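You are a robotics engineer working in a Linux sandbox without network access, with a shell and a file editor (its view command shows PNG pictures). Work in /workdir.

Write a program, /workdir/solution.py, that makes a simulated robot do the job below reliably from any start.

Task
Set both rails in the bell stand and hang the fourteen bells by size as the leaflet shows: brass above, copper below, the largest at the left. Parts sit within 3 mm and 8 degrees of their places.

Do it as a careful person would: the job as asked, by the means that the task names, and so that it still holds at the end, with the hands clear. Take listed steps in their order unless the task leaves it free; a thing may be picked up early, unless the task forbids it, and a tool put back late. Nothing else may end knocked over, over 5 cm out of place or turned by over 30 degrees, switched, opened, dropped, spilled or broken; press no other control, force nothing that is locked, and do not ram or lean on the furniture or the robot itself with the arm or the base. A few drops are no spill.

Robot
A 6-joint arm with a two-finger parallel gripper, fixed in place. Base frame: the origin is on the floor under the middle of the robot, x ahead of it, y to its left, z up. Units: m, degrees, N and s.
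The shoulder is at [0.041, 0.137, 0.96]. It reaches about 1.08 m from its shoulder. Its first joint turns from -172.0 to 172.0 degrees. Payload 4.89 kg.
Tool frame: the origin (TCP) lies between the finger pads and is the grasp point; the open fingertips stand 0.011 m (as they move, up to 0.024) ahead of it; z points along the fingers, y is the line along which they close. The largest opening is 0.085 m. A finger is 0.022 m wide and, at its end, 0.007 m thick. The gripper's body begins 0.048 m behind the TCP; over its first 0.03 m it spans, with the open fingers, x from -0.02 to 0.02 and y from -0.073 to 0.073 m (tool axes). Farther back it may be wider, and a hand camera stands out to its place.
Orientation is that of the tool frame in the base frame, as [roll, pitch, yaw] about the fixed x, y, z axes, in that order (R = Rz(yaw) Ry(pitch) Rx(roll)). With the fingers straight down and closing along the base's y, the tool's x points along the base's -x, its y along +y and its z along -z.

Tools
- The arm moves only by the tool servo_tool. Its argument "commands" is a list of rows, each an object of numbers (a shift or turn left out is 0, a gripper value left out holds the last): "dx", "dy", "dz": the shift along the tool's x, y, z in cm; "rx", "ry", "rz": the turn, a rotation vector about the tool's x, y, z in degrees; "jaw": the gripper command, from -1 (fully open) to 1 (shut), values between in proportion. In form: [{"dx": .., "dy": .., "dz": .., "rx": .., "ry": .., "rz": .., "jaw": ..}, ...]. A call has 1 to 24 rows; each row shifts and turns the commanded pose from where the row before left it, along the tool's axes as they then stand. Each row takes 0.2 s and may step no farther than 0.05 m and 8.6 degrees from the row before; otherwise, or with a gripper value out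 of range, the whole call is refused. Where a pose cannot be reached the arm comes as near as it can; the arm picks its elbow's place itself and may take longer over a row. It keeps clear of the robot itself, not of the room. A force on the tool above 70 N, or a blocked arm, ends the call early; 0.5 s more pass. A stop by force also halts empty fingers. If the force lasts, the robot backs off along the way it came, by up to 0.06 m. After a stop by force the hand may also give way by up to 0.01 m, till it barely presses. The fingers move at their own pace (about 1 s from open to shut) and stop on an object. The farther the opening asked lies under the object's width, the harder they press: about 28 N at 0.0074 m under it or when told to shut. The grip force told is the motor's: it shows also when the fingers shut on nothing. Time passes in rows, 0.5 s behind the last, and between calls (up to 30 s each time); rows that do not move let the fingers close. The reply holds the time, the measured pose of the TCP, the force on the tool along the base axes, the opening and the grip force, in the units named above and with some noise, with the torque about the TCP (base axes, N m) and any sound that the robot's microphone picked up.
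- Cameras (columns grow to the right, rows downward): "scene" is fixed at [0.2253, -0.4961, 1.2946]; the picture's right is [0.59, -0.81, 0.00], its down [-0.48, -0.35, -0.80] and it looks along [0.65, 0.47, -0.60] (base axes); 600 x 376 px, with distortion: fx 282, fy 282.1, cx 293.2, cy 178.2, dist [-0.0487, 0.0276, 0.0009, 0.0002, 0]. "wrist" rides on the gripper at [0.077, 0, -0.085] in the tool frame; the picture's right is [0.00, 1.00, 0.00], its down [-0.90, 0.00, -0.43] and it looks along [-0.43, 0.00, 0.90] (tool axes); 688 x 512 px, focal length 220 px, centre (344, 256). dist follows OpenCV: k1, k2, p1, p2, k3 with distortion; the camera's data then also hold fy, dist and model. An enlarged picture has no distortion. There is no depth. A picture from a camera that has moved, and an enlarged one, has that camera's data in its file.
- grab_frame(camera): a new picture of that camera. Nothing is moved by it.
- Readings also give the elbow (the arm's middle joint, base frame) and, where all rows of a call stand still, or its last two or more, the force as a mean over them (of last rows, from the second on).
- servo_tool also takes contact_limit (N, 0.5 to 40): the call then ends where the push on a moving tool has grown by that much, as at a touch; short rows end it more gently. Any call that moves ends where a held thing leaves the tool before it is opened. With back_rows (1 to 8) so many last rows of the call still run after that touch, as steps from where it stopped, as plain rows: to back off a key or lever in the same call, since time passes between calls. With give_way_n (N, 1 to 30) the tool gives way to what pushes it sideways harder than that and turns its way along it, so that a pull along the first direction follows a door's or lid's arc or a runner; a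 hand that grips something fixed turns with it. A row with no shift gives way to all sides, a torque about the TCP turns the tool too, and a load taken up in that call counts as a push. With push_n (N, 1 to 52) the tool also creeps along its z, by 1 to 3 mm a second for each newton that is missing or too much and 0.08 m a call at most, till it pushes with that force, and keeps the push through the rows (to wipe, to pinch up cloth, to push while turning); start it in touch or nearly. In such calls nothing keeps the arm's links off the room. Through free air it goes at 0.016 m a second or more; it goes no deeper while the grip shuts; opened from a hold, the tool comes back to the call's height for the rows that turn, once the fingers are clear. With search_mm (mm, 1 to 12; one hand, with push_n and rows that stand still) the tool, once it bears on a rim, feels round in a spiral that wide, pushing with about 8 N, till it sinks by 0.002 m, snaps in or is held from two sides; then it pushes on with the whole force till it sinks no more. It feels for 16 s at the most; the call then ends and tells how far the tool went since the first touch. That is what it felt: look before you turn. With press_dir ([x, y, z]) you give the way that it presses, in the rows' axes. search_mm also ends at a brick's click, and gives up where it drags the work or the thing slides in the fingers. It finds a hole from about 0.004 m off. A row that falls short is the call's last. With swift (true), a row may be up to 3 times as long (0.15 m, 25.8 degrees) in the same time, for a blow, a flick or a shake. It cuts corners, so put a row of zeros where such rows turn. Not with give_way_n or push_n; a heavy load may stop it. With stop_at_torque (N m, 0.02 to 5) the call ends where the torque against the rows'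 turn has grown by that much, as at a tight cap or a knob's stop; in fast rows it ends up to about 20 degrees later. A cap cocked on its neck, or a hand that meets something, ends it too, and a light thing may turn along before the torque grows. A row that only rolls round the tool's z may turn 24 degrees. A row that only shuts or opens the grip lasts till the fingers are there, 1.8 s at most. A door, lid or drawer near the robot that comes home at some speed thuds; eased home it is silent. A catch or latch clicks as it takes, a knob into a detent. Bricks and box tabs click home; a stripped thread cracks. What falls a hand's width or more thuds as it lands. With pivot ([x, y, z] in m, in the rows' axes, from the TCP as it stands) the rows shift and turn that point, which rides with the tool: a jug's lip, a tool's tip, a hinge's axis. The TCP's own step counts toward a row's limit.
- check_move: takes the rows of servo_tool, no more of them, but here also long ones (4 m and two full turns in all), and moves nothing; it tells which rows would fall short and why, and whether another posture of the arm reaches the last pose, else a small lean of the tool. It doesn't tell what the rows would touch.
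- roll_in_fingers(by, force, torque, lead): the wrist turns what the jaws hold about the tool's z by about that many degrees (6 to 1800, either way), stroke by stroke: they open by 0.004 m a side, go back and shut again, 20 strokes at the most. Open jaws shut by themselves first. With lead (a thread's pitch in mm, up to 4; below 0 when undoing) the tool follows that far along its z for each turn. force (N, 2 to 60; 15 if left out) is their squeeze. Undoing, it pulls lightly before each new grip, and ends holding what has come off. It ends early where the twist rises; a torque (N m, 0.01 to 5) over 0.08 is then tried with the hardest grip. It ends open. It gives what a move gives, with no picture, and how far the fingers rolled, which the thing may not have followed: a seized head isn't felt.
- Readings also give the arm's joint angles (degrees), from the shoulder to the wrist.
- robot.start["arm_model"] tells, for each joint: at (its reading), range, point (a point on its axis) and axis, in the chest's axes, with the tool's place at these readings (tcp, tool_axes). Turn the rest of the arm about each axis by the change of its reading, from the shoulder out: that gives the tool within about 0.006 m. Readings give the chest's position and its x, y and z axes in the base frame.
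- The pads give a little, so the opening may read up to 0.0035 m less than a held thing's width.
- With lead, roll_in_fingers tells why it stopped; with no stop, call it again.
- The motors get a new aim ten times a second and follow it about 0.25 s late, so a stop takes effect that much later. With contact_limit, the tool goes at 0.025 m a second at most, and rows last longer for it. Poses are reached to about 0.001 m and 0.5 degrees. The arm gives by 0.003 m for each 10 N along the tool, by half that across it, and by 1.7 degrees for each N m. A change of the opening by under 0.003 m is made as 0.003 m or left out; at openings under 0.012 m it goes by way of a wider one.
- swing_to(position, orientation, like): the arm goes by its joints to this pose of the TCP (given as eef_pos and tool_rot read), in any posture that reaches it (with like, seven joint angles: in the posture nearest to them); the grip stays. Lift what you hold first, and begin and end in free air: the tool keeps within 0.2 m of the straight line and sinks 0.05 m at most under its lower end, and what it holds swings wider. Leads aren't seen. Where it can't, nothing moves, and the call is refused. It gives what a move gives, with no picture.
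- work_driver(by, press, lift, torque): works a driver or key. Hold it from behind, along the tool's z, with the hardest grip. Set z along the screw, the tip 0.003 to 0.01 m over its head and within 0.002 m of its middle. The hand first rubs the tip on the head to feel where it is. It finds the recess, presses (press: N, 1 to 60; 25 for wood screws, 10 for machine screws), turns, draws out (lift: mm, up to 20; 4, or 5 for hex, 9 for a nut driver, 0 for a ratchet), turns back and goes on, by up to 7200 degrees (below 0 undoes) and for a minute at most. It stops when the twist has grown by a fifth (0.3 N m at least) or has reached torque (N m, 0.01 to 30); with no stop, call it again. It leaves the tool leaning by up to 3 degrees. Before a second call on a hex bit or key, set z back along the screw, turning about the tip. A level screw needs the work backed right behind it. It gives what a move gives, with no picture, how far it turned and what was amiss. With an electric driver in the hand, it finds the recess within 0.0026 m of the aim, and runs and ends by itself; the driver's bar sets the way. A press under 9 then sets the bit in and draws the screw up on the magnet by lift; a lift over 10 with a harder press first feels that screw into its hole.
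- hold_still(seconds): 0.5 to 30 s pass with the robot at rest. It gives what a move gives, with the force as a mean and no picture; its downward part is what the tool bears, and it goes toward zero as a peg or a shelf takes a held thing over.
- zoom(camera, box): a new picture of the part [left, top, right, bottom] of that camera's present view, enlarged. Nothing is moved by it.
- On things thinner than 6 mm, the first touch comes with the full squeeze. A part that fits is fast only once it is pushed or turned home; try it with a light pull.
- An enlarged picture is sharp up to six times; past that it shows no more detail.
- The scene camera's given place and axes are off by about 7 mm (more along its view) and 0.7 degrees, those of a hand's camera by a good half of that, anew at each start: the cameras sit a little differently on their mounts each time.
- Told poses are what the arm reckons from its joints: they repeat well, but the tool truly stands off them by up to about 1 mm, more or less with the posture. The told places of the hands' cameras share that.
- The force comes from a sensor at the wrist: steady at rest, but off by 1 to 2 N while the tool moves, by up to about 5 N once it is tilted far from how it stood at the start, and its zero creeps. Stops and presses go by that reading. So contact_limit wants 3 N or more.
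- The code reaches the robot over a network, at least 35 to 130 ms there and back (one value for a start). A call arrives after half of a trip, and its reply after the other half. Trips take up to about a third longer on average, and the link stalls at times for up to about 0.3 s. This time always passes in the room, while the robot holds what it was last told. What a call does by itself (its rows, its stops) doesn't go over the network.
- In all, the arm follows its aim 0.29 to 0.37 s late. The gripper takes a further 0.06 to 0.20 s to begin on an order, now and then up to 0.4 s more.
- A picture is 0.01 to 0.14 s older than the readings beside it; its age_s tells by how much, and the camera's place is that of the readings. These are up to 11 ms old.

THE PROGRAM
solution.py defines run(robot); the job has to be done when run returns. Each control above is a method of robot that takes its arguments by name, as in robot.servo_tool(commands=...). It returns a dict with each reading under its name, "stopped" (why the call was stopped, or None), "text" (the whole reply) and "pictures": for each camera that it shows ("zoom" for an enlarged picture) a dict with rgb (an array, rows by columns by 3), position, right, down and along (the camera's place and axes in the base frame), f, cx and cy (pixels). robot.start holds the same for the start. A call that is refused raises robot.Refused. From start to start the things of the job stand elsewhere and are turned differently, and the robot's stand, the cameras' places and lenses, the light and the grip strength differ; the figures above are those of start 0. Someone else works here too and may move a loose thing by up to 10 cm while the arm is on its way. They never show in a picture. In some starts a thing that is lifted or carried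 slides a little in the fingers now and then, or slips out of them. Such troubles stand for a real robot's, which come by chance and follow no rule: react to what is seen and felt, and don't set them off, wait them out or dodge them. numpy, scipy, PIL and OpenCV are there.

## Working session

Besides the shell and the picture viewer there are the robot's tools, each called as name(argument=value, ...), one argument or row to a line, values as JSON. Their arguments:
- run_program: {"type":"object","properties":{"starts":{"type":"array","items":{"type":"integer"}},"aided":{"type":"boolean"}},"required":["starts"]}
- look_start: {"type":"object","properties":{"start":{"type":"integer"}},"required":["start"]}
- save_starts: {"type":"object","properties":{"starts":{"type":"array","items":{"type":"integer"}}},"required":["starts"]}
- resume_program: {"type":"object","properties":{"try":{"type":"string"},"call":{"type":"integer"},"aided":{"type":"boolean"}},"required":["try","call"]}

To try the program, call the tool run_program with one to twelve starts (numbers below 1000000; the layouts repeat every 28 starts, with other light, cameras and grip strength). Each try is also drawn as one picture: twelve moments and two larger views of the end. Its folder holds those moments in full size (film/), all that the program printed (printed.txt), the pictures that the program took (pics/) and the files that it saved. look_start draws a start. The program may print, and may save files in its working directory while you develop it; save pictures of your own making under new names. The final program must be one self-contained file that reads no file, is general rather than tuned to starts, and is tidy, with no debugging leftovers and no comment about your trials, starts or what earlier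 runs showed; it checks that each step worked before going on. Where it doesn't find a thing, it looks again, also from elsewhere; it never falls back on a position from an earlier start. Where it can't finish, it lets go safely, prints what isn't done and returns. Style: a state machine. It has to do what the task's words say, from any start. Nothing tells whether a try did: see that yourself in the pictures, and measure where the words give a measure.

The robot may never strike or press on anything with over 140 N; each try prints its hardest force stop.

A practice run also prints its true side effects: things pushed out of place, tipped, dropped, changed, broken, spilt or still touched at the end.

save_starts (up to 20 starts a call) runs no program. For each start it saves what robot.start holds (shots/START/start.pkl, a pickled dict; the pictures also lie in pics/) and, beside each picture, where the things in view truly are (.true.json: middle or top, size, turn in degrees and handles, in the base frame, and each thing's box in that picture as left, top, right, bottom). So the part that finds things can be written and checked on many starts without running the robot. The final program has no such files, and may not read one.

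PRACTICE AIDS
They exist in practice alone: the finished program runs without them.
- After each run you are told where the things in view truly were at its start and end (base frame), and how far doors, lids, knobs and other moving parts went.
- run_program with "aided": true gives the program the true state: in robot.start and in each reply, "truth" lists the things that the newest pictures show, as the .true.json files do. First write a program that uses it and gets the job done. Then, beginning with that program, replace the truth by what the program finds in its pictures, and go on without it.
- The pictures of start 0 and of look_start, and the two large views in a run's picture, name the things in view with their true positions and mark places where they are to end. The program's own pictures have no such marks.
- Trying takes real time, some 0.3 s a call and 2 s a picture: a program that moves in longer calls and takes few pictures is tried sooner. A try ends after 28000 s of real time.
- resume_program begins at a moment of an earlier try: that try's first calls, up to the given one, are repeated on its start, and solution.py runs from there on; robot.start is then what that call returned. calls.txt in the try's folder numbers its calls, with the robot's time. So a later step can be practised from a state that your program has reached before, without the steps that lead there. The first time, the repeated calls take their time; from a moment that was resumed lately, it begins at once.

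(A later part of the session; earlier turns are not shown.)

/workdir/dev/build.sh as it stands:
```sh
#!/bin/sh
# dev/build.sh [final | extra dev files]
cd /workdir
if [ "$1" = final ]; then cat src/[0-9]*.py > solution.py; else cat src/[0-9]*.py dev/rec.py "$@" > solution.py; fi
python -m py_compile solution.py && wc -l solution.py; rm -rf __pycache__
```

```bash
cd /workdir; cat src/60_job.py
```

```text
# ------------------------------------------------------------------ knowing where things are

TABLE_HEIGHT = 0.74     # roughly; the pictures of the stand give it exactly


class Stuck(Exception):
    """A step cannot be carried out."""


class Workplace:
    """Keeps the poses of the things on the table, looks for them, and moves the arm between them."""

    WIDE = ((-48, 22), (0, -3), (48, 22))       # headings and leans of three looks
    PAIR = ((-35, 30), (35, 30))

    def __init__(self, arm):
        self.arm = arm
        self.poses = {}
        self.last_seen = {}

    def forget(self, part):
        if part in self.poses:
            self.last_seen[part] = apply(self.poses.pop(part), part.middle)

    def room(self, without=None):
        return Room(self.arm.linkage, {part: pose for part, pose in self.poses.items() if part is not without})

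    def on_table(self, x, y):
        """A point of the table top, given from the stand."""
        return apply(self.poses[STAND], (x, y, 0))

    def go(self, goal, hand=None):
        """Travels round everything known. False if there is no way, or if the arm was stopped."""
        way = self.room().route(self.arm.pose, goal, hand or Hand(self.arm.opening))
        return way is not None and self.arm.move(*way)

    def shoot(self, target, radius):
        shot = self.arm.shoot(target, radius)
        shot.set_screens(dict(self.poses))
        return shot

    def look(self, target, radius, distance, views, subject=None):
        """Pictures of a target from the views, or from the nearest ones that the arm and a clear sight allow."""
        room, hand, shots = self.room(), Hand(self.arm.opening), []
        screens = self.room(subject).boxes
        changes = sorted(itertools.product((0, 15, -15, 30, -30), (0, 12, 24, 36, 48, -12), (1, 1.25, 1.5)),
                         key=lambda change: abs(change[0]) + abs(change[1]) + 70 * change[2])
        if (self.arm.pose[:3, 3] - target) @ turn(EZ, bearing(target))[:, 1] < 0:
            views = views[::-1]
        for heading, lean in views:
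            for swing, tilt, stretch in changes:
                tool = self.arm.viewpoint(target, distance * stretch, heading + swing + bearing(target) / 2, lean + tilt)
                hidden = screens.hide((tool @ self.arm.mount)[:3, 3], target[None], 2 * MM)[0]
                if not (hidden and subject) and room.gap(tool, hand) > 14 * MM and self.go(tool):
                    shots.append(self.shoot(target, radius))
                    break
        if not shots:
            raise Stuck("there is no place to look from")
        return shots

    def find_stand(self):
        """Finds the stand from above the table, and calibrates the wrist camera on it."""
        arm = self.arm
        arm.move(shifted(arm.pose, max(TABLE_HEIGHT + 0.36 - arm.pose[2, 3], 0) * EZ), opening=FULL_OPENING)
        for x, y in ((0.55, 0), (0.62, 0.15), (0.62, -0.15), (0.45, 0)):
            arm.move(frame((x, y, TABLE_HEIGHT + 0.41), tool_axes(0, 22)))
            middle = np.array([x + 0.28, y, TABLE_HEIGHT])
            self.poses = {STAND: find_on_table(STAND, middle, (240, 240), [arm.shoot(middle, 1.0)]).pose}
            shots = self.look(self.on_table(0, 0) + 0.08 * EZ, 0.21, 0.34, ((-55, 20), (0, 30), (0, -5), (55, 20)))
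            rough = find_on_table(STAND, self.on_table(0, 0), (60, 60), shots)
            pads = arm.shoot(apply(arm.pose, (0, 0, 0)), 0.045)
            stand, correction = calibrate(rough.pose, shots, pads)
            if align(STAND, stand, shots, LEVEL).support > SURE:
                self.poses[STAND], arm.mount_error = stand, correction
                return
        raise Stuck("the stand was not found")

    def survey(self):
        """Looks over the table beside the stand and in front of it."""
        for tray, x, y in ((BELL_TRAYS[1], -0.09, -0.36), (BELL_TRAYS[0], -0.09, 0.36), (RAIL_TRAY, -0.19, 0)):
            middle = self.on_table(x, y)
            shots = self.look(middle + 0.03 * EZ, 0.2, 0.33, self.WIDE)
            self.poses[tray] = find_on_table(tray, middle, (60, 60), shots).pose
            if y > 0:
                self.poses[LEAFLET] = find_on_table(LEAFLET, middle + 0.23 * EX, (120, 120), shots).pose
            if tray is RAIL_TRAY:
                self.note_rails(middle, shots, thorough=False)
            else:
                self.note_standing_bells(blobs(shots, middle, 220), shots)

    def note_rails(self, middle, shots, thorough):
        sweeps = [(np.arange(-15, 16), [0], range(-30, 31, 15), 40)]
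        if thorough:
            sweeps += [(np.arange(-40, 41, 1.3), (-3, -1.5, 0, 1.5, 3), range(0, 360, 15), 55),
                       (np.arange(-12, 13, 1.5), np.arange(-24, 25, 1.5), range(0, 360, 15), 230)]
        for sweep in sweeps:
            missing = [rail for rail in RAILS if rail not in self.poses]
            fits = find_rails(frame(middle, self.poses[STAND][:3, :3]), shots, *sweep) if missing else []
            new = [fit.pose for fit in fits
                   if not any(same_bar(fit.pose, self.poses[rail]) for rail in RAILS if rail in self.poses)]
            self.poses.update(zip(missing, new))

    def taken(self, spot, poses):
        """Whether one of the bells at these poses is at the spot."""
        return any(np.linalg.norm((apply(pose, bell.middle) - spot) * (1, 1, 0.5)) < 0.45 * bell.size + 4 * MM
                   for bell, pose in poses if isinstance(bell, Bell))

    def note_standing_bells(self, spots, shots):
        """Gives the missing bells the spots where they stand upright, each size once."""
        missing = [bell for bell in BELLS if bell not in self.poses]
        ground, finds, favourites = self.room().boxes, [], []
        for spot in spots[:45] if missing else ():
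            if self.taken(spot, [*self.poses.items(), *favourites]):
                continue
            fits = bells_at(spot, missing, shots, fallen=False)
            for bell, fit in fits.items():
                hover = abs(ground.gap(apply(fit.pose, bell.body)).min())
                fit.support -= 0.04 * max(hover / MM - 1.2, 0)
            best = max(fits, key=lambda bell: fits[bell].support, default=None)
            if best and fits[best].support > SURE:
                finds.append(fits)
                favourites.append((best, fits[best].pose))
                if sum(bell.metal == best.metal for bell, _ in favourites) == sum(
                        bell.metal == best.metal for bell in missing):
                    break
        table = np.array([[fits[bell].support if bell in fits else 0 for bell in missing] for fits in finds])
        for row, column in zip(*linear_sum_assignment(-table)) if finds else ():
            if table[row, column] > max(SURE, table[row].max() - 0.06):
                self.poses[missing[column]] = finds[row][missing[column]].pose

    def note_fallen_bell(self, bell, spots, shots):
        """Tries the spots for a bell in any attitude, and takes a close look at the likely ones."""
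        for first in range(0, min(len(spots), 75), 15):
            fits = []
            for spot in spots[first:first + 15]:
                if not self.taken(spot, self.poses.items()):
                    fits += bells_at(spot, [bell], shots, fallen=True).values()
                    if fits and fits[-1].support > SURE + 0.08:
                        break
            fit = polish(bell, best_fit(fits).pose, shots, FREE) if fits else None
            if fit and fit.support > SURE - 0.03:
                self.identify(bell, fit.pose)
            if bell in self.poses:
                return

    def identify(self, bell, pose):
        """Looks closely at what seems to be this bell, and notes it as the missing bell that it fits best."""
        middle = apply(pose, 0.7 * bell.middle)
        shots = self.look(middle, 0.065, 0.21, self.WIDE, subject=bell)
        again = bells_at(apply(pose, bell.middle), [bell], shots, fallen=True).values()
        pose = best_fit([align(bell, pose, shots, FREE), *again]).pose
        fits = {other: polish(other, pose, shots, FREE) for other in BELLS
                if other not in self.poses and other.metal == bell.metal and abs(other.rank - bell.rank) < 3}
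        best = max(fits, key=lambda other: fits[other].support)
        if fits[best].support > SURE and not self.taken(apply(fits[best].pose, best.middle), self.poses.items()):
            self.poses[best] = fits[best].pose

    def refresh(self, middle, shots):
        """Forgets the loose things round the middle that the pictures no longer show where they were."""
        for part, pose in list(self.poses.items()):
            if isinstance(part, (Bell, Rail)) and np.linalg.norm((pose[:3, 3] - middle) * (1, 1, 2)) < 0.19:
                fit = align(part, pose, shots, leeway(2, 4), (3, 1.5))
                if fit.support < SURE - 0.04 and pose[2, 3] < middle[2] + 0.08:
                    self.forget(part)
        for shot in shots:
            shot.set_screens(dict(self.poses))

    def search(self, part):
        """Looks for a part round where it was last seen, then all over the table."""
        places = [self.on_table(x, y) for x, y in ((-0.13, 0), (-0.1, 0.36), (-0.1, -0.36), (-0.14, 0.18),
                                                   (-0.14, -0.18), (0.05, 0), (-0.05, 0.52), (-0.05, -0.52))]
        if part in self.last_seen:
            start = np.r_[self.last_seen[part][:2], places[0][2]]
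        else:
            start = places[1 + METALS.index(part.metal) if isinstance(part, Bell) else 0] - 0.03 * EX
        for middle in [start] + sorted(places, key=lambda place: np.linalg.norm(place - start)):
            shots = self.look(middle + 0.03 * EZ, 0.2, 0.33, self.WIDE)
            self.refresh(middle, shots)
            if isinstance(part, Rail):
                self.note_rails(middle, shots, thorough=True)
            else:
                spots = blobs(shots, middle, 200)
                ranks = [rank + np.linalg.norm(spot - start) / (4 * MM) for rank, spot in enumerate(spots)]
                spots = [spots[index] for index in np.argsort(ranks)]
                self.note_standing_bells(spots, shots)
                if part not in self.poses:
                    self.note_fallen_bell(part, spots, shots)
            if part in self.poses:
                return True
        return False

    def confirm(self, part):
        """Takes a last look at a part that is about to be grasped. False if it isn't there any more."""
        pose = self.poses[part]
        shots = [self.shoot(apply(pose, 0.6 * part.middle), 0.045 if isinstance(part, Bell) else 0.14)]
        freedom = leeway((1.5, 1.5, 0.5), (1, 1, 6)) if isinstance(part, Bell) else leeway((1, 0.5, 0.5), 0.5)
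        fit = align(part, pose, shots, freedom, (4, 2.5, 1.5, 1))
        if fit.support < LIKELY:
            self.forget(part)
            return False
        self.poses[part] = fit.pose
        return True

    def in_hand(self, part, expected):
        """The pose of the held part in the tool frame; None if the picture doesn't show it."""
        target = apply(self.arm.pose @ expected, 0.6 * part.middle)
        shot = self.shoot(target, 0.05 if isinstance(part, Bell) else 0.2)
        pose = shot.tool @ expected
        freedom = leeway((1, 1, 4), 5)
        fit = align(part, pose, [shot], freedom, (4, 2.5, 1.5, 1))
        if fit.support < SURE + 0.1:
            turns = [Rotation.from_rotvec(spin / MM, degrees=True).as_matrix()
                     for spin in (around((8, 24, 8), 8) if isinstance(part, Bell) else around((3, 12, 3), 1.5))]
            poses = [frame(pose[:3, 3], shot.tool[:3, :3] @ axes @ expected[:3, :3]) for axes in turns]
            guesses = best_guesses(part, poses, [shot], grid((-3, 3), (-3, 3), (-9, 3), 1.5), 1.2, 120)
            fit = best_fit([fit] + [align(part, guess, [shot], leeway((2, 2, 5), 10), (2.5, 1.5, 1), prior=pose)
                                    for _, guess in guesses[:5]])
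        return (inverse(shot.tool) @ fit.pose if fit.support > LIKELY else None), shot


# ------------------------------------------------------------------ the job

class State(Enum):
    SURVEY = auto()     # find the stand, the trays, the rails and the bells
    CHOOSE = auto()     # take the next place that is not filled yet
    SEARCH = auto()     # look for a part that is not where it was
    PICK = auto()       # grasp the part and lift it
    CARRY = auto()      # bring it before its place
    SEAT = auto()       # lower a rail into its posts
    HANG = auto()       # thread a bell on its hook
    SET_DOWN = auto()   # put the part on a tray, to take it anew
    CHECK = auto()      # measure the part in its place
    REVIEW = auto()     # look over the whole stand
    DONE = auto()


class Job:
    """The state machine. Each state is a method that returns the next state."""

    TRIES = 10      # for each place

    def __init__(self, robot):
        self.arm = Arm(robot)
        self.world = Workplace(self.arm)
        self.places = [*SEATS.values(), *HOOKS.values()]
        self.filled, self.tries, self.failed_grasps = set(), Counter(), []
        self.place = self.part = self.grasp = self.in_hand = self.lay = None

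    @property
    def poses(self):
        return self.world.poses

    def planner(self):
        return Planner(self.arm.linkage, self.poses, self.part, self.place)

    def loaded_hand(self):
        return Hand(self.arm.opening, self.part, self.in_hand)

    def run(self):
        state = State.SURVEY
        while state is not State.DONE:
            try:
                state = getattr(self, state.name.lower())()
            except (Stuck, self.arm.robot.Refused) as trouble:
                print(f"{state.name}: {trouble}")
                state = self.recover(state)
        self.finish()

    def recover(self, state):
        if state in (State.SURVEY, State.REVIEW):
            return State.DONE
        self.tries[self.place] += 1
        if self.arm.holding:
            return State.DONE if state is State.SET_DOWN else State.SET_DOWN
        return State.CHOOSE

    def survey(self):
        self.world.find_stand()
        self.world.survey()
        return State.CHOOSE

    def choose(self):
        waiting = [place for place in self.places if place not in self.filled and self.tries[place] < self.TRIES]
        seats = [place for place in waiting if isinstance(place, Seat)]
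        hooks = [place for place in waiting if isinstance(place, Hook) and place.seat in self.filled]
        if seats:
            self.place = seats[0]
            seated = [seat.occupant(self.poses) for seat in SEATS.values() if seat in self.filled]
            self.part = min((rail for rail in RAILS if rail not in seated), key=self.rail_order)
        elif hooks:
            self.place = min(hooks, key=lambda hook: self.tries[hook] // 5)
            self.part = self.place.bell
        else:
            return State.REVIEW
        self.tries[self.place] += 1
        return State.PICK if self.part in self.poses else State.SEARCH

    def rail_order(self, rail):
        """The rail in work goes first, then one that lies low: the other may have to be taken by its hooks."""
        if rail is self.part or rail not in self.poses:
            return 0
        return apply(self.poses[rail], Rail.HOOK[2])[2] - 0.02 * self.poses[rail][0, 3]

    def search(self):
        if not self.world.search(self.part):
            self.tries[self.place] += self.TRIES // 2
            raise Stuck(f"{self.part.name} was not found")
        if self.place.holds(self.poses[self.part], self.poses):
            return State.CHECK
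        return State.PICK

    def lost(self):
        """The part has left the fingers."""
        self.world.last_seen[self.part] = apply(self.arm.pose @ self.in_hand, self.part.middle)
        self.arm.grip(self.grasp.opening)
        return State.CHOOSE

    def pick(self):
        arm, part, planner = self.arm, self.part, self.planner()
        for grasp in itertools.islice(planner.grasps(self.failed_grasps), 30):
            hand, tool = Hand(grasp.opening), self.poses[part] @ grasp.pose
            before = tool @ frame(-(45 if isinstance(part, Bell) else 35) * MM * EZ)
            if planner.room.free([tool, before], hand, 1 * MM) and self.reach(before, grasp.opening):
                break
        else:
            self.world.forget(part)
            raise Stuck(f"there is no way to grasp {part.name}")
        if not self.world.confirm(part):
            return State.CHOOSE
        pose = self.poses[part]
        tool = pose @ grasp.pose
        self.grasp, self.in_hand, self.lay = grasp, inverse(grasp.pose), pose[:3, :3]
        self.world.forget(part)
        arm.move(tool @ frame(-28 * MM * EZ), tool, stride=5 * MM, touch=6, rest=0)
        if within(arm.pose, tool, 2.5, 3):
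            self.in_hand = inverse(arm.pose) @ pose
            arm.grip(0)
        if not arm.holding:
            self.failed_grasps.append(tool)
            arm.grip(grasp.opening)
            arm.move(before, stride=15 * MM)
            return State.CHOOSE
        return self.lift(pose, before)

    def reach(self, goal, opening):
        """Travels to a pose with the fingers set to an opening."""
        way = self.world.room().route(self.arm.pose, goal, Hand(min(opening, self.arm.opening)))
        if way is None:
            return False
        if opening < self.arm.opening - 2 * MM:
            self.arm.grip(opening)
        if not self.arm.move(*way):
            raise Stuck("the arm met something on its way")
        if opening > self.arm.opening + 2 * MM:
            self.arm.grip(opening)
        return True

    def lift(self, pose, before):
        """Takes the grasped part out of where it was: off a hook, straight up, or back the way the hand came."""
        arm, room, hand = self.arm, self.world.room(), self.loaded_hand()
        tool = arm.pose
        hooks = [hook.way_in(self.poses) for hook in HOOKS.values() if hook.seat in self.filled]
        on_hook = next((way for way in hooks if within(way[-1], pose, 20, 180)), None)
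        if on_hook:
            way = [shifted(tool, step[:3, 3] - pose[:3, 3]) for step in on_hook[-2::-1]]
            arm.move(*way, stride=4 * MM, touch=8, rest=0)
        else:
            raised = shifted(tool, 6 * MM * EZ)
            ends = [shifted(tool, 35 * MM * EZ), shifted(before, 12 * MM * EZ)]
            end = max(ends, key=lambda end: min(room.gap(end, hand), 8 * MM))
            arm.move(raised, end, stride=5 * MM, touch=15, rest=0)
        return State.CARRY if arm.holding else self.lost()

    def carry(self):
        """Goes before the place, and measures there how the part sits in the fingers."""
        as_planned = self.grasp.final and abs(self.arm.opening - self.grasp.width) < 4 * MM
        way = self.way_to_place() if as_planned else None
        arrived = way and self.world.go(way[0], self.loaded_hand())
        if not self.arm.holding:
            return self.lost()
        if not arrived:
            return State.SET_DOWN
        return State.SEAT if isinstance(self.part, Rail) else State.HANG

    def way_to_place(self):
        return self.planner().way_to_place(self.in_hand, self.grasp.width + 8 * MM)

    def measured_way(self):
        """The way to the place for the part as it now sits in the fingers; None if there is none."""
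        in_hand, shot = self.world.in_hand(self.part, self.in_hand)
        if in_hand is None:
            return None
        self.in_hand = in_hand
        return self.way_to_place()

    def seat(self):
        arm = self.arm
        for aside in np.array([(0, 0, 0), (0, 2.5, 0), (0, -2.5, 0), (2.5, 0, 0), (-2.5, 0, 0)]) * MM:
            way = self.measured_way()
            if way is None:
                break
            above, seated = (shifted(pose, aside) for pose in way)
            arm.move(above, stride=10 * MM, rest=3)
            weight = arm.force
            for _ in range(5):
                arm.move(shifted(seated, -1 * MM * EZ), stride=2.5 * MM, touch=5)
                if not arm.holding or arm.pose[2, 3] < seated[2, 3] + 3 * MM:
                    break
                push = (arm.feel() - weight) * (1, 1, 0)
                if np.linalg.norm(push) < 1:
                    break
                give = 0.8 * MM * unit(push)
                arm.move(shifted(arm.pose, give + 1 * MM * EZ))
                seated = shifted(seated, give)
            if not arm.holding:
                break
            if arm.pose[2, 3] < seated[2, 3] + 12 * MM:
                return self.release()
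            arm.move(above, stride=5 * MM, touch=20)
        return State.SET_DOWN if arm.holding else self.lost()

    def hang(self):
        arm = self.arm
        for _ in range(3):
            way = self.measured_way()
            if way is None:
                break
            if arm.move(*way[:-1], stride=4 * MM, touch=4, rest=0):
                again = self.measured_way() or way
                arm.move(again[-2], again[-1], stride=2 * MM, touch=4)
                if arm.holding and within(arm.pose, again[-1], 3, 3):
                    return self.release()
            if not arm.holding:
                break
            passed = [pose for pose in way[:-1] if (arm.pose - pose)[0, 3] > -1 * MM]
            arm.move(*passed[::-1], way[0], stride=4 * MM, touch=10, rest=0)
        return State.SET_DOWN if arm.holding else self.lost()

    def let_go(self):
        """Opens the fingers a little and backs off; the part is then taken to be where it was held."""
        pose = self.arm.pose @ self.in_hand
        self.arm.grip(max(self.arm.opening + 9 * MM, 14 * MM))
        back = self.arm.pose @ frame(-40 * MM * EZ)
        self.arm.move(back, stride=10 * MM)
        self.poses[self.part] = pose

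    def release(self):
        self.let_go()
        self.poses[self.part] = self.place.pose(self.poses)
        return State.CHECK

    def set_down(self):
        arm = self.arm
        for _ in range(2):
            in_hand, _ = self.world.in_hand(self.part, self.in_hand)
            self.in_hand = self.in_hand if in_hand is None else in_hand
            _, tool = self.planner().rest(self.in_hand, self.grasp.opening, self.lay)
            arrived = tool is not None and self.world.go(shifted(tool, 20 * MM * EZ), self.loaded_hand())
            if not arm.holding:
                return self.lost()
            if not arrived:
                raise Stuck(f"there is no place to set {self.part.name} down")
        arm.move(shifted(tool, (-20 if in_hand is None else -1) * MM * EZ), stride=2.5 * MM, touch=4)
        self.let_go()
        pose = self.poses[self.part]
        self.world.forget(self.part)
        if isinstance(self.part, Bell):
            self.world.identify(self.part, pose)
        return State.CHOOSE

    def check(self):
        if isinstance(self.part, Rail):
            good = self.check_rail(self.place, self.part)
        else:
            target = apply(self.poses[self.part], 0.4 * self.part.middle)
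            good = self.check_bells([self.part], self.world.look(target, 0.075, 0.19, Workplace.PAIR, self.part))
        if good:
            self.filled.add(self.place)
        return State.CHOOSE

    def check_rail(self, seat, rail):
        """Measures a rail against the stand in the same pictures."""
        shots = self.world.look(self.poses[rail][:3, 3], 0.17, 0.26, ((-40, 25), (0, 15), (40, 25)))
        fit = polish(rail, self.poses[rail], shots, FREE)
        stand = align(STAND, self.poses[STAND], shots, leeway(2, 0.3), (3, 1.5))
        if fit.support < SURE:
            self.world.forget(rail)
            return False
        self.poses[rail] = self.poses[STAND] @ inverse(stand.pose) @ fit.pose
        return seat.holds(self.poses[rail], self.poses)

    def check_bells(self, bells, shots):
        """Measures hung bells against their rails in the same pictures."""
        good = True
        for bell in bells:
            hook = HOOKS[bell]
            rail = hook.seat.occupant(self.poses)
            seen = align(rail, self.poses[rail], shots, leeway(1.5, (0.2, 2, 0.2)), (3, 2, 1.2)).pose
            shift = apply(seen, Rail.HOOKS[bell.rank, 1]) - apply(self.poses[rail], Rail.HOOKS[bell.rank, 1])
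            fit = polish(bell, shifted(self.poses[bell], shift), shots, leeway(6, (3, 3, 20)))
            self.poses[bell] = shifted(fit.pose, -shift)
            if fit.support < LIKELY:
                self.world.forget(bell)
            if bell not in self.poses or not hook.holds(self.poses[bell], self.poses):
                self.filled.discard(hook)
                good = False
        return good

    def review(self):
        return State.DONE

    def finish(self):
        undone = [place.name for place in self.places if place not in self.filled]
        print("Not done: " + ", ".join(undone) if undone else "Both rails are set and all fourteen bells hang.")


def run(robot):
    Job(robot).run()
```

```bash
cd /workdir; dev/build.sh
```

```text
1731 solution.py
```

run_program(
  starts=[0],
  aided=true,
)

```text
start 0: the program ran to its end; ended at 1741 s after 953 calls; force stops 0; side effects: none; picture: runs/010_start0/film.png
truly, at the start (base frame, m): bell stand middle [0.735, 0.04, 0.845], turned -90.0 degrees; hook rail middle [0.505, 0.039, 0.769], turned -88.0 degrees; hook rail middle [0.565, 0.041, 0.769], turned -88.0 degrees; brass cone bell middle [0.6, 0.459, 0.779], turned 66.0 degrees; brass cone bell middle [0.551, 0.336, 0.778], turned 46.0 degrees; brass cone bell middle [0.744, 0.46, 0.776], turned -99.0 degrees; brass cone bell middle [0.637, 0.33, 0.774], turned -163.0 degrees; brass cone bell middle [0.681, 0.395, 0.772], turned -96.0 degrees; brass cone bell middle [0.73, 0.335, 0.77], turned -96.0 degrees; brass cone bell middle [0.534, 0.434, 0.768], turned 93.0 degrees; copper cow bell middle [0.735, -0.367, 0.779], turned -90.0 degrees; copper cow bell middle [0.559, -0.265, 0.777], turned -98.0 degrees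; copper cow bell middle [0.639, -0.283, 0.775], turned -87.0 degrees; copper cow bell middle [0.693, -0.306, 0.773], turned -62.0 degrees; copper cow bell middle [0.746, -0.275, 0.771], turned -76.0 degrees; copper cow bell middle [0.54, -0.357, 0.769], turned -90.0 degrees
truly, at the end (base frame, m): bell stand middle [0.72, 0.045, 0.845], turned -85.0 degrees; hook rail middle [0.752, 0.047, 0.936], turned -85.0 degrees; hook rail middle [0.687, 0.042, 0.836], turned -85.0 degrees; brass cone bell middle [0.734, 0.158, 0.904], turned -85.0 degrees; brass cone bell middle [0.739, 0.102, 0.906], turned -85.0 degrees; brass cone bell middle [0.744, 0.047, 0.908], turned -82.0 degrees; brass cone bell middle [0.749, -0.009, 0.91], turned -85.0 degrees; brass cone bell middle [0.755, -0.065, 0.912], turned -85.0 degrees; brass cone bell middle [0.76, -0.121, 0.913], turned 95.0 degrees; copper cow bell middle [0.67, 0.21, 0.804], turned -97.0 degrees; copper cow bell middle [0.67, 0.153, 0.805], turned -86.0 degrees; copper cow bell middle [0.675, 0.098, 0.807], turned -85.0 degrees; copper cow bell middle [0.68, 0.042, 0.809], turned -85.0 degrees; copper cow bell middle [0.685, -0.014, 0.811], turned 96.0 degrees; copper cow bell middle [0.69, -0.07, 0.812], turned -84.0 degrees; copper cow bell middle [0.694, -0.126, 0.814], turned -88.0 degrees
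Not done: brass bell 7, copper bell 1, copper bell 7
```

```bash
cd /workdir; wc runs/010_start0/log.txt; head -150 runs/010_start0/log.txt | cut -c1-170
```

```text
  626 10706 51846 runs/010_start0/log.txt
SURVEY None call 0 t 0.0 real 0 cpu 0
    find_stand 12 the stand sup 0.65 [-0.2 -0.1 0.2 | -0.1 0.1 -0.0] 
    polish find_rails 30 a rail sup 0.62 (0.5222 0.0405 0.7704 | -0 0 1) ERR [-0.3  1.1  1.4] yaw -1 tilt 0/0
    polish find_rails 30 a rail sup 0.58 (0.5819 0.0421 0.7707 | -0 -0 1) ERR [-0.6  0.7  1.6] yaw -1 tilt 0/0
    found the stand (0.7351 0.0399 0.7406 | 0 -0 -0) 
    found a bell tray (0.6332 -0.3119 0.7392 | 0 0 -2) 
    found copper bell 1 (0.7354 -0.3677 0.8005 | 0 0 -0) ERR [ 0.3 -0.7 -0.3] yaw -0 tilt 0/0
    found copper bell 3 (0.6397 -0.2831 0.7924 | 0 0 2) ERR [ 0.7 -0.1 -0.6] yaw -1 tilt 0/0
    found copper bell 2 (0.5597 -0.2643 0.7958 | -0 0 -9) ERR [ 0.6  0.6 -1.1] yaw -1 tilt 0/0
    found copper bell 4 (0.6938 -0.3064 0.7894 | 0 0 29) ERR [ 0.7 -0.4  0.3] yaw 1 tilt 0/0
    found copper bell 5 (0.7474 -0.2754 0.7849 | -0 0 15) ERR [ 1.3 -0.4 -0.3] yaw 1 tilt 0/0
    found copper bell 7 (0.6614 -0.3907 0.7772 | 0 0 39) 
    found copper bell 6 (0.5402 -0.3567 0.7807 | 0 -0 -0) ERR [ 0.2  0.3 -0.6] yaw -0 tilt 0/0
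    found a bell tray (0.6340 0.3971 0.7405 | 0 -0 -6) 
    found the leaflet (0.9849 0.2868 0.7414 | -0 0 10) 
    found brass bell 1 (0.6016 0.4586 0.8034 | 0 0 -7) ERR [ 1.4 -0.3  1.7] yaw 17 tilt 1/0
    found brass bell 2 (0.5511 0.3360 0.7988 | -0 0 136) ERR [ 0.2 -0.  -0.1] yaw -0 tilt 0/0
    found brass bell 3 (0.7453 0.4594 0.7955 | 0 -0 -9) ERR [ 1.4 -0.6  0.5] yaw -0 tilt 0/0
    found brass bell 4 (0.6372 0.3296 0.7919 | -0 -0 106) ERR [ 0.3 -0.4  0.9] yaw -1 tilt 0/0
    found brass bell 5 (0.6815 0.3944 0.7877 | -0 -0 -6) ERR [ 0.6 -0.6  0.6] yaw -0 tilt 0/0
    found brass bell 6 (0.7307 0.3336 0.7833 | -0 0 -5) ERR [ 0.7 -1.4  0. ] yaw 1 tilt 0/0
    found brass bell 7 (0.5347 0.4348 0.7801 | -0 -0 3) ERR [0.7 0.8 0.7] yaw -0 tilt 0/0
    found the rail tray (0.5328 0.0402 0.7395 | -0 0 1) 
    found a rail (0.5222 0.0405 0.7704 | -0 0 1) ERR [-0.3  1.1  1.4] yaw -1 tilt 0/0
    found a rail (0.5819 0.0421 0.7707 | -0 -0 1) ERR [-0.6  0.7  1.6] yaw -1 tilt 0/0
PICK a rail call 30 t 52.1 real 72 cpu 16
    confirm 33 a rail sup 0.56 [0.7 -0.2 0.0 | 0.0 0.0 0.1] ERR [0.1 0.4 1.6] yaw -1 tilt 0/0
    grasp cost 0.0 final True w 15.9/15.8 (0.0000 0.0278 -0.0070 | 0 0 90)
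CARRY a rail call 36 t 67.1 real 89 cpu 16
SEAT a rail call 37 t 69.5 real 93 cpu 16
    in_hand 38 a rail sup 0.62 [0.6 -0.5 -2.4 | 1.7 -0.0 -0.2] ERR [-0.3 -0.1 -0.1] yaw -0 tilt 2/0
CHECK a rail call 42 t 78.8 real 107 cpu 16
    polish check_rail 48 a rail sup 0.59 (0.7198 0.0412 0.8376 | -0 -2 -0) ERR [0.3 0.3 1.1] yaw -0 tilt 2/0
    check_rail 48 the stand sup 0.64 [-0.5 0.1 -0.1 | -0.1 0.1 -0.0] 
    checked a rail True [-0.2 1.3 1.2 | -0.2 -1.5 -0.2]
PICK a rail call 48 t 87.8 real 118 cpu 16
    confirm 51 a rail sup 0.50 [0.2 -0.1 -0.1 | -0.2 -0.0 0.0] ERR [-0.1  1.   1.4] yaw -1 tilt 0/0
    grasp cost 0.0 final True w 15.9/15.8 (0.0000 0.0278 -0.0070 | 0 0 90)
CARRY a rail call 54 t 99.0 real 133 cpu 17
SEAT a rail call 55 t 102.8 real 139 cpu 17
    in_hand 56 a rail sup 0.57 [0.4 -0.7 -2.8 | 0.4 0.1 0.1] ERR [ 0.3 -0.5 -1.9] yaw 0 tilt 1/1
CHECK a rail call 60 t 112.5 real 153 cpu 17
    polish check_rail 66 a rail sup 0.59 (0.7849 0.0399 0.9376 | -0 -2 -1) ERR [0.4 1.1 0.9] yaw -1 tilt 2/0
    check_rail 66 the stand sup 0.63 [-0.3 0.6 0.2 | -0.1 0.2 -0.0] 
    checked a rail True [-0.2 0.1 0.9 | -0.3 -2.3 -0.2]
PICK brass bell 1 call 66 t 121.5 real 164 cpu 17
    confirm 69 brass bell 1 sup 0.60 [-1.1 -0.4 -0.1 | 0.3 0.3 -2.8] ERR [ 0.1 -0.5  1.6] yaw 14 tilt 1/0
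    grasp cost 0.0 final True w 20.0/21.2 (0.0037 0.0000 -0.0088 | 0 -22 0)
CARRY brass bell 1 call 72 t 134.8 real 180 cpu 17
HANG brass bell 1 call 73 t 138.2 real 186 cpu 17
    in_hand 74 brass bell 1 sup 0.72 [-0.0 0.5 -1.1 | -0.5 -0.3 -1.9] ERR [ 0.6  0.3 -0. ] yaw 12 tilt 1/1
    in_hand 76 brass bell 1 sup 0.71 [0.2 0.0 -0.5 | 0.0 -0.3 -1.6] ERR [ 0.6 -0.4 -0.8] yaw 11 tilt 0/1
CHECK brass bell 1 call 79 t 148.0 real 200 cpu 17
    check_bells 83 a rail sup 0.61 [-0.5 0.2 -1.0 | -0.0 -1.2 0.0] ERR [-0.4  0.5 -0.6] yaw -0 tilt 4/2
    polish check_bells 83 brass bell 1 sup 0.67 (0.7596 0.2074 0.9244 | 1 -0 -14) ERR [-0.3  0.6 -0.3] yaw 1 tilt 1/1
    checked brass bell 1 False [-0.6 1.3 -0.3 | 0.6 -0.3 -13.7]
PICK brass bell 1 call 83 t 152.7 real 205 cpu 17
    confirm 85 brass bell 1 sup 0.70 [-0.8 -0.1 -0.9 | 0.0 -0.1 -0.6] ERR [-0.6  0.3  0.3] yaw 0 tilt 1/1
    grasp cost 3.5 final True w 20.8/21.2 (0.0046 0.0000 0.0024 | 0 -66 0)
CARRY brass bell 1 call 88 t 165.1 real 221 cpu 18
HANG brass bell 1 call 89 t 166.4 real 223 cpu 18
    in_hand 90 brass bell 1 sup 0.75 [0.2 0.7 0.7 | 0.3 1.0 -0.1] ERR [ 0.  -0.  -0.9] yaw 1 tilt 1/1
    in_hand 92 brass bell 1 sup 0.72 [0.1 0.1 0.0 | 0.0 0.3 -0.5] ERR [-0.   0.3 -0.8] yaw 1 tilt 0/1
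CHECK brass bell 1 call 95 t 176.3 real 238 cpu 18
    check_bells 99 a rail sup 0.62 [-0.4 0.2 -0.9 | -0.0 -1.4 0.0] ERR [-0.2  0.5 -0.5] yaw -0 tilt 4/2
    polish check_bells 99 brass bell 1 sup 0.67 (0.7598 0.2075 0.9244 | -1 -0 -1) ERR [-0.2  0.2 -0.3] yaw 0 tilt 1/1
    checked brass bell 1 True [-0.5 1.5 -0.4 | -0.7 -0.1 -0.4]
PICK brass bell 2 call 99 t 181.4 real 244 cpu 18
    confirm 102 brass bell 2 sup 0.74 [1.4 -1.0 -0.2 | -0.4 -0.1 -0.2] ERR [ 1.6 -1.2 -0.2] yaw -0 tilt 0/0
    grasp cost 0.0 final True w 20.8/21.2 (0.0037 0.0000 -0.0088 | 0 -22 0)
CARRY brass bell 2 call 105 t 193.7 real 256 cpu 18
HANG brass bell 2 call 106 t 199.4 real 262 cpu 18
    in_hand 107 brass bell 2 sup 0.78 [-0.1 0.6 0.4 | -0.3 -0.9 0.3] ERR [-0.5  0.2  0.2] yaw 0 tilt 1/1
    in_hand 109 brass bell 2 sup 0.78 [-0.0 0.1 -0.1 | 0.0 -0.3 -0.8] ERR [ 0.  -0.1  0.2] yaw -1 tilt 0/0
CHECK brass bell 2 call 112 t 209.6 real 276 cpu 18
    check_bells 116 a rail sup 0.59 [0.0 0.0 -0.8 | 0.0 -1.5 0.0] ERR [ 0.2  0.3 -0.4] yaw -0 tilt 4/2
    polish check_bells 116 brass bell 2 sup 0.70 (0.7611 0.1506 0.9248 | 2 -0 1) ERR [ 0.3  0.4 -1.1] yaw -0 tilt 2/2
    checked brass bell 2 True [0.9 0.2 -0.2 | 2.3 -0.4 1.4]
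PICK brass bell 3 call 116 t 214.3 real 282 cpu 18
    confirm 119 brass bell 3 sup 0.77 [-2.0 0.6 -0.2 | 0.2 0.2 -0.5] ERR [-0.7  0.   0.3] yaw -1 tilt 0/0
    grasp cost 0.0 final True w 20.8/21.2 (0.0037 0.0000 -0.0088 | 0 -22 0)
CARRY brass bell 3 call 122 t 227.5 real 298 cpu 18
HANG brass bell 3 call 123 t 232.3 real 305 cpu 18
    in_hand 124 brass bell 3 sup 0.80 [-0.0 0.2 -0.2 | -0.3 -0.5 0.3] ERR [-0.6 -0.   0. ] yaw -0 tilt 0/1
    in_hand 126 brass bell 3 sup 0.78 [-0.1 0.0 -0.1 | 0.2 -0.4 -0.1] ERR [-0.6 -0.4 -0.1] yaw -0 tilt 0/1
CHECK brass bell 3 call 129 t 242.3 real 319 cpu 18
    check_bells 133 a rail sup 0.59 [0.4 0.1 -1.1 | 0.0 -1.4 0.0] ERR [ 0.6  0.4 -0.8] yaw -0 tilt 4/2
    polish check_bells 133 brass bell 3 sup 0.72 (0.7612 0.0954 0.9245 | -0 -0 -0) ERR [ 0.3  0.4 -0.4] yaw -0 tilt 0/0
    checked brass bell 3 True [1.0 0.4 -0.2 | -0.1 -0.5 0.1]
PICK brass bell 4 call 133 t 247.1 real 325 cpu 19
    confirm 136 brass bell 4 sup 0.77 [-0.0 1.7 -0.2 | 0.1 0.3 0.5] ERR [0.2 1.4 0.7] yaw -0 tilt 0/0
    grasp cost 0.0 final True w 20.8/21.2 (-0.0037 0.0000 -0.0088 | 0 -22 180)
CARRY brass bell 4 call 139 t 260.1 real 340 cpu 19
HANG brass bell 4 call 140 t 264.1 real 346 cpu 19
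    in_hand 141 brass bell 4 sup 0.80 [-0.1 0.1 -0.3 | -0.0 -1.8 2.5] ERR [-0.7 -0.2  0.5] yaw -3 tilt 2/2
    in_hand 143 brass bell 4 sup 0.79 [-0.3 0.1 0.0 | -0.4 -0.6 0.8] ERR [-0.6 -0.4  0.6] yaw -3 tilt 0/1
CHECK brass bell 4 call 146 t 274.3 real 361 cpu 19
    check_bells 150 a rail sup 0.59 [0.6 0.6 -1.0 | -0.0 -1.1 0.0] ERR [ 0.8  0.9 -0.5] yaw -0 tilt 4/2
    polish check_bells 150 brass bell 4 sup 0.73 (0.7604 0.0393 0.9240 | 0 -0 3) ERR [ 0.5  0.4 -1. ] yaw 0 tilt 1/1
    checked brass bell 4 True [0.5 -0.6 -1.0 | 0.4 -0.4 3.6]
PICK brass bell 5 call 150 t 279.0 real 367 cpu 19
    confirm 153 brass bell 5 sup 0.79 [-1.2 0.4 -0.1 | 0.2 0.1 0.2] ERR [-0.6 -0.2  0.5] yaw -0 tilt 0/0
    grasp cost 0.0 final True w 20.8/21.2 (0.0037 0.0000 -0.0088 | 0 -22 0)
CARRY brass bell 5 call 156 t 292.6 real 382 cpu 19
HANG brass bell 5 call 157 t 297.0 real 388 cpu 19
    in_hand 158 brass bell 5 sup 0.79 [-0.1 -0.0 -0.2 | -0.1 -0.6 0.3] ERR [-0.8  0.2  0.1] yaw -0 tilt 0/1
    in_hand 160 brass bell 5 sup 0.80 [-0.3 -0.0 0.1 | -0.3 -0.5 -0.4] ERR [-1.3  0.2  0.8] yaw 0 tilt 1/1
CHECK brass bell 5 call 163 t 306.8 real 401 cpu 19
    check_bells 167 a rail sup 0.60 [0.9 0.2 -0.7 | 0.0 -1.3 0.1] ERR [ 1.1  0.5 -0.4] yaw -0 tilt 4/2
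    polish check_bells 167 brass bell 5 sup 0.73 (0.7600 -0.0166 0.9243 | -0 0 -0) ERR [-0.1  0.4 -0.9] yaw -0 tilt 0/0
    checked brass bell 5 True [0.2 -0.7 -0.9 | -0.3 0.3 0.0]
PICK brass bell 6 call 167 t 311.7 real 407 cpu 19
    confirm 170 brass bell 6 sup 0.78 [-0.6 0.9 0.0 | 0.1 0.0 -0.6] ERR [ 0.  -0.4  0.1] yaw 0 tilt 0/0
    grasp cost 0.0 final True w 20.8/21.2 (0.0037 0.0000 -0.0088 | 0 -22 0)
CARRY brass bell 6 call 173 t 325.3 real 423 cpu 20
HANG brass bell 6 call 174 t 330.1 real 431 cpu 20
    in_hand 175 brass bell 6 sup 0.46 [0.1 0.1 -0.5 | 0.6 -1.2 -0.5] ERR [-0.1  0.9  4. ] yaw -0 tilt 1/1
    in_hand 175 brass bell 6 sup 0.83 [-0.9 -0.5 0.5 | -0.8 -1.2 -0.3] ERR [-1.1  0.1  0.4] yaw 0 tilt 2/1
    in_hand 175 brass bell 6 sup 0.83 [-0.9 -0.4 0.5 | 2.3 -1.3 -7.7] ERR [-1.1  0.1  0.5] yaw 0 tilt 2/1
    in_hand 175 brass bell 6 sup 0.83 [-0.8 1.0 0.5 | -3.8 -1.0 7.1] ERR [-1.1  0.1  0.5] yaw 0 tilt 2/1
    in_hand 175 brass bell 6 sup 0.62 [0.3 -0.5 0.4 | 2.8 0.4 -7.6] ERR [1.5 0.1 0.4] yaw 0 tilt 8/1
    in_hand 175 brass bell 6 sup 0.62 [0.5 -0.5 0.3 | 0.5 0.2 -1.0] ERR [1.8 0.3 0.4] yaw -1 tilt 8/1
    in_hand 177 brass bell 6 sup 0.80 [-0.2 -0.0 0.1 | 0.1 -0.2 0.0] ERR [-0.5  0.3  0.9] yaw -0 tilt 0/1
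CHECK brass bell 6 call 180 t 340.4 real 445 cpu 20
    check_bells 184 a rail sup 0.58 [1.2 0.3 -0.8 | 0.0 -0.8 0.0] ERR [ 1.4  0.6 -0.3] yaw -0 tilt 3/2
    polish check_bells 184 brass bell 6 sup 0.75 (0.7601 -0.0726 0.9241 | -0 0 -1) ERR [ 0.1  0.4 -1.2] yaw -0 tilt 0/0
    checked brass bell 6 False [0.5 -1.3 -1.3 | -0.1 0.0 -1.0]
PICK brass bell 6 call 184 t 345.4 real 451 cpu 20
    confirm 187 brass bell 6 sup 0.80 [0.4 0.2 0.0 | 0.1 -0.4 0.1] ERR [-0.8  0.3  0.1] yaw -0 tilt 0/0
    grasp cost 0.0 final True w 20.8/21.2 (0.0037 0.0000 -0.0088 | 0 -22 0)
CARRY brass bell 6 call 190 t 358.3 real 465 cpu 20
HANG brass bell 6 call 191 t 359.5 real 467 cpu 20
    in_hand 192 brass bell 6 sup 0.81 [-0.1 0.1 -0.2 | -0.0 -0.2 0.3] ERR [-0.9  0.3  0.5] yaw -0 tilt 0/1
    in_hand 194 brass bell 6 sup 0.82 [-0.1 0.0 0.1 | 0.0 -0.0 -0.2] ERR [-0.8  0.3  0.2] yaw -1 tilt 0/1
CHECK brass bell 6 call 197 t 369.3 real 479 cpu 20
    check_bells 201 a rail sup 0.56 [1.2 0.4 -1.0 | 0.0 -0.6 0.0] ERR [ 1.3  0.7 -0.4] yaw -0 tilt 3/2
    polish check_bells 201 brass bell 6 sup 0.73 (0.7602 -0.0725 0.9241 | -0 -0 0) ERR [ 0.3  0.4 -1.1] yaw -1 tilt 1/1
    checked brass bell 6 False [0.7 -1.2 -1.3 | -0.3 -0.4 0.8]
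PICK brass bell 6 call 201 t 374.2 real 486 cpu 20
    confirm 204 brass bell 6 sup 0.81 [0.0 0.2 -0.0 | 0.0 -0.4 -0.1] ERR [-0.9  0.2  0.1] yaw -1 tilt 1/1
    grasp cost 0.0 final True w 20.8/21.2 (0.0037 0.0000 -0.0088 | 0 -22 0)
CARRY brass bell 6 call 207 t 387.1 real 501 cpu 20
HANG brass bell 6 call 208 t 388.3 real 502 cpu 20
    in_hand 209 brass bell 6 sup 0.81 [-0.1 0.2 -0.0 | 0.5 -0.7 0.1] ERR [-0.6 -0.   0.5] yaw -1 tilt 1/1
    in_hand 211 brass bell 6 sup 0.81 [-0.2 0.0 0.1 | 0.1 -0.2 -0.3] ERR [-0.9  0.1  0.3] yaw -1 tilt 0/1
CHECK brass bell 6 call 214 t 398.3 real 515 cpu 20
    check_bells 218 a rail sup 0.56 [1.1 0.2 -1.0 | 0.0 -0.6 0.1] ERR [ 1.2  0.5 -0.4] yaw -0 tilt 3/2
    polish check_bells 218 brass bell 6 sup 0.74 (0.7600 -0.0726 0.9242 | -2 -1 -1) ERR [ 0.1 -0.1 -1. ] yaw -1 tilt 2/2
    checked brass bell 6 True [0.5 -1.2 -1.1 | -1.9 -0.5 -0.5]
PICK brass bell 7 call 218 t 403.2 real 521 cpu 21
```

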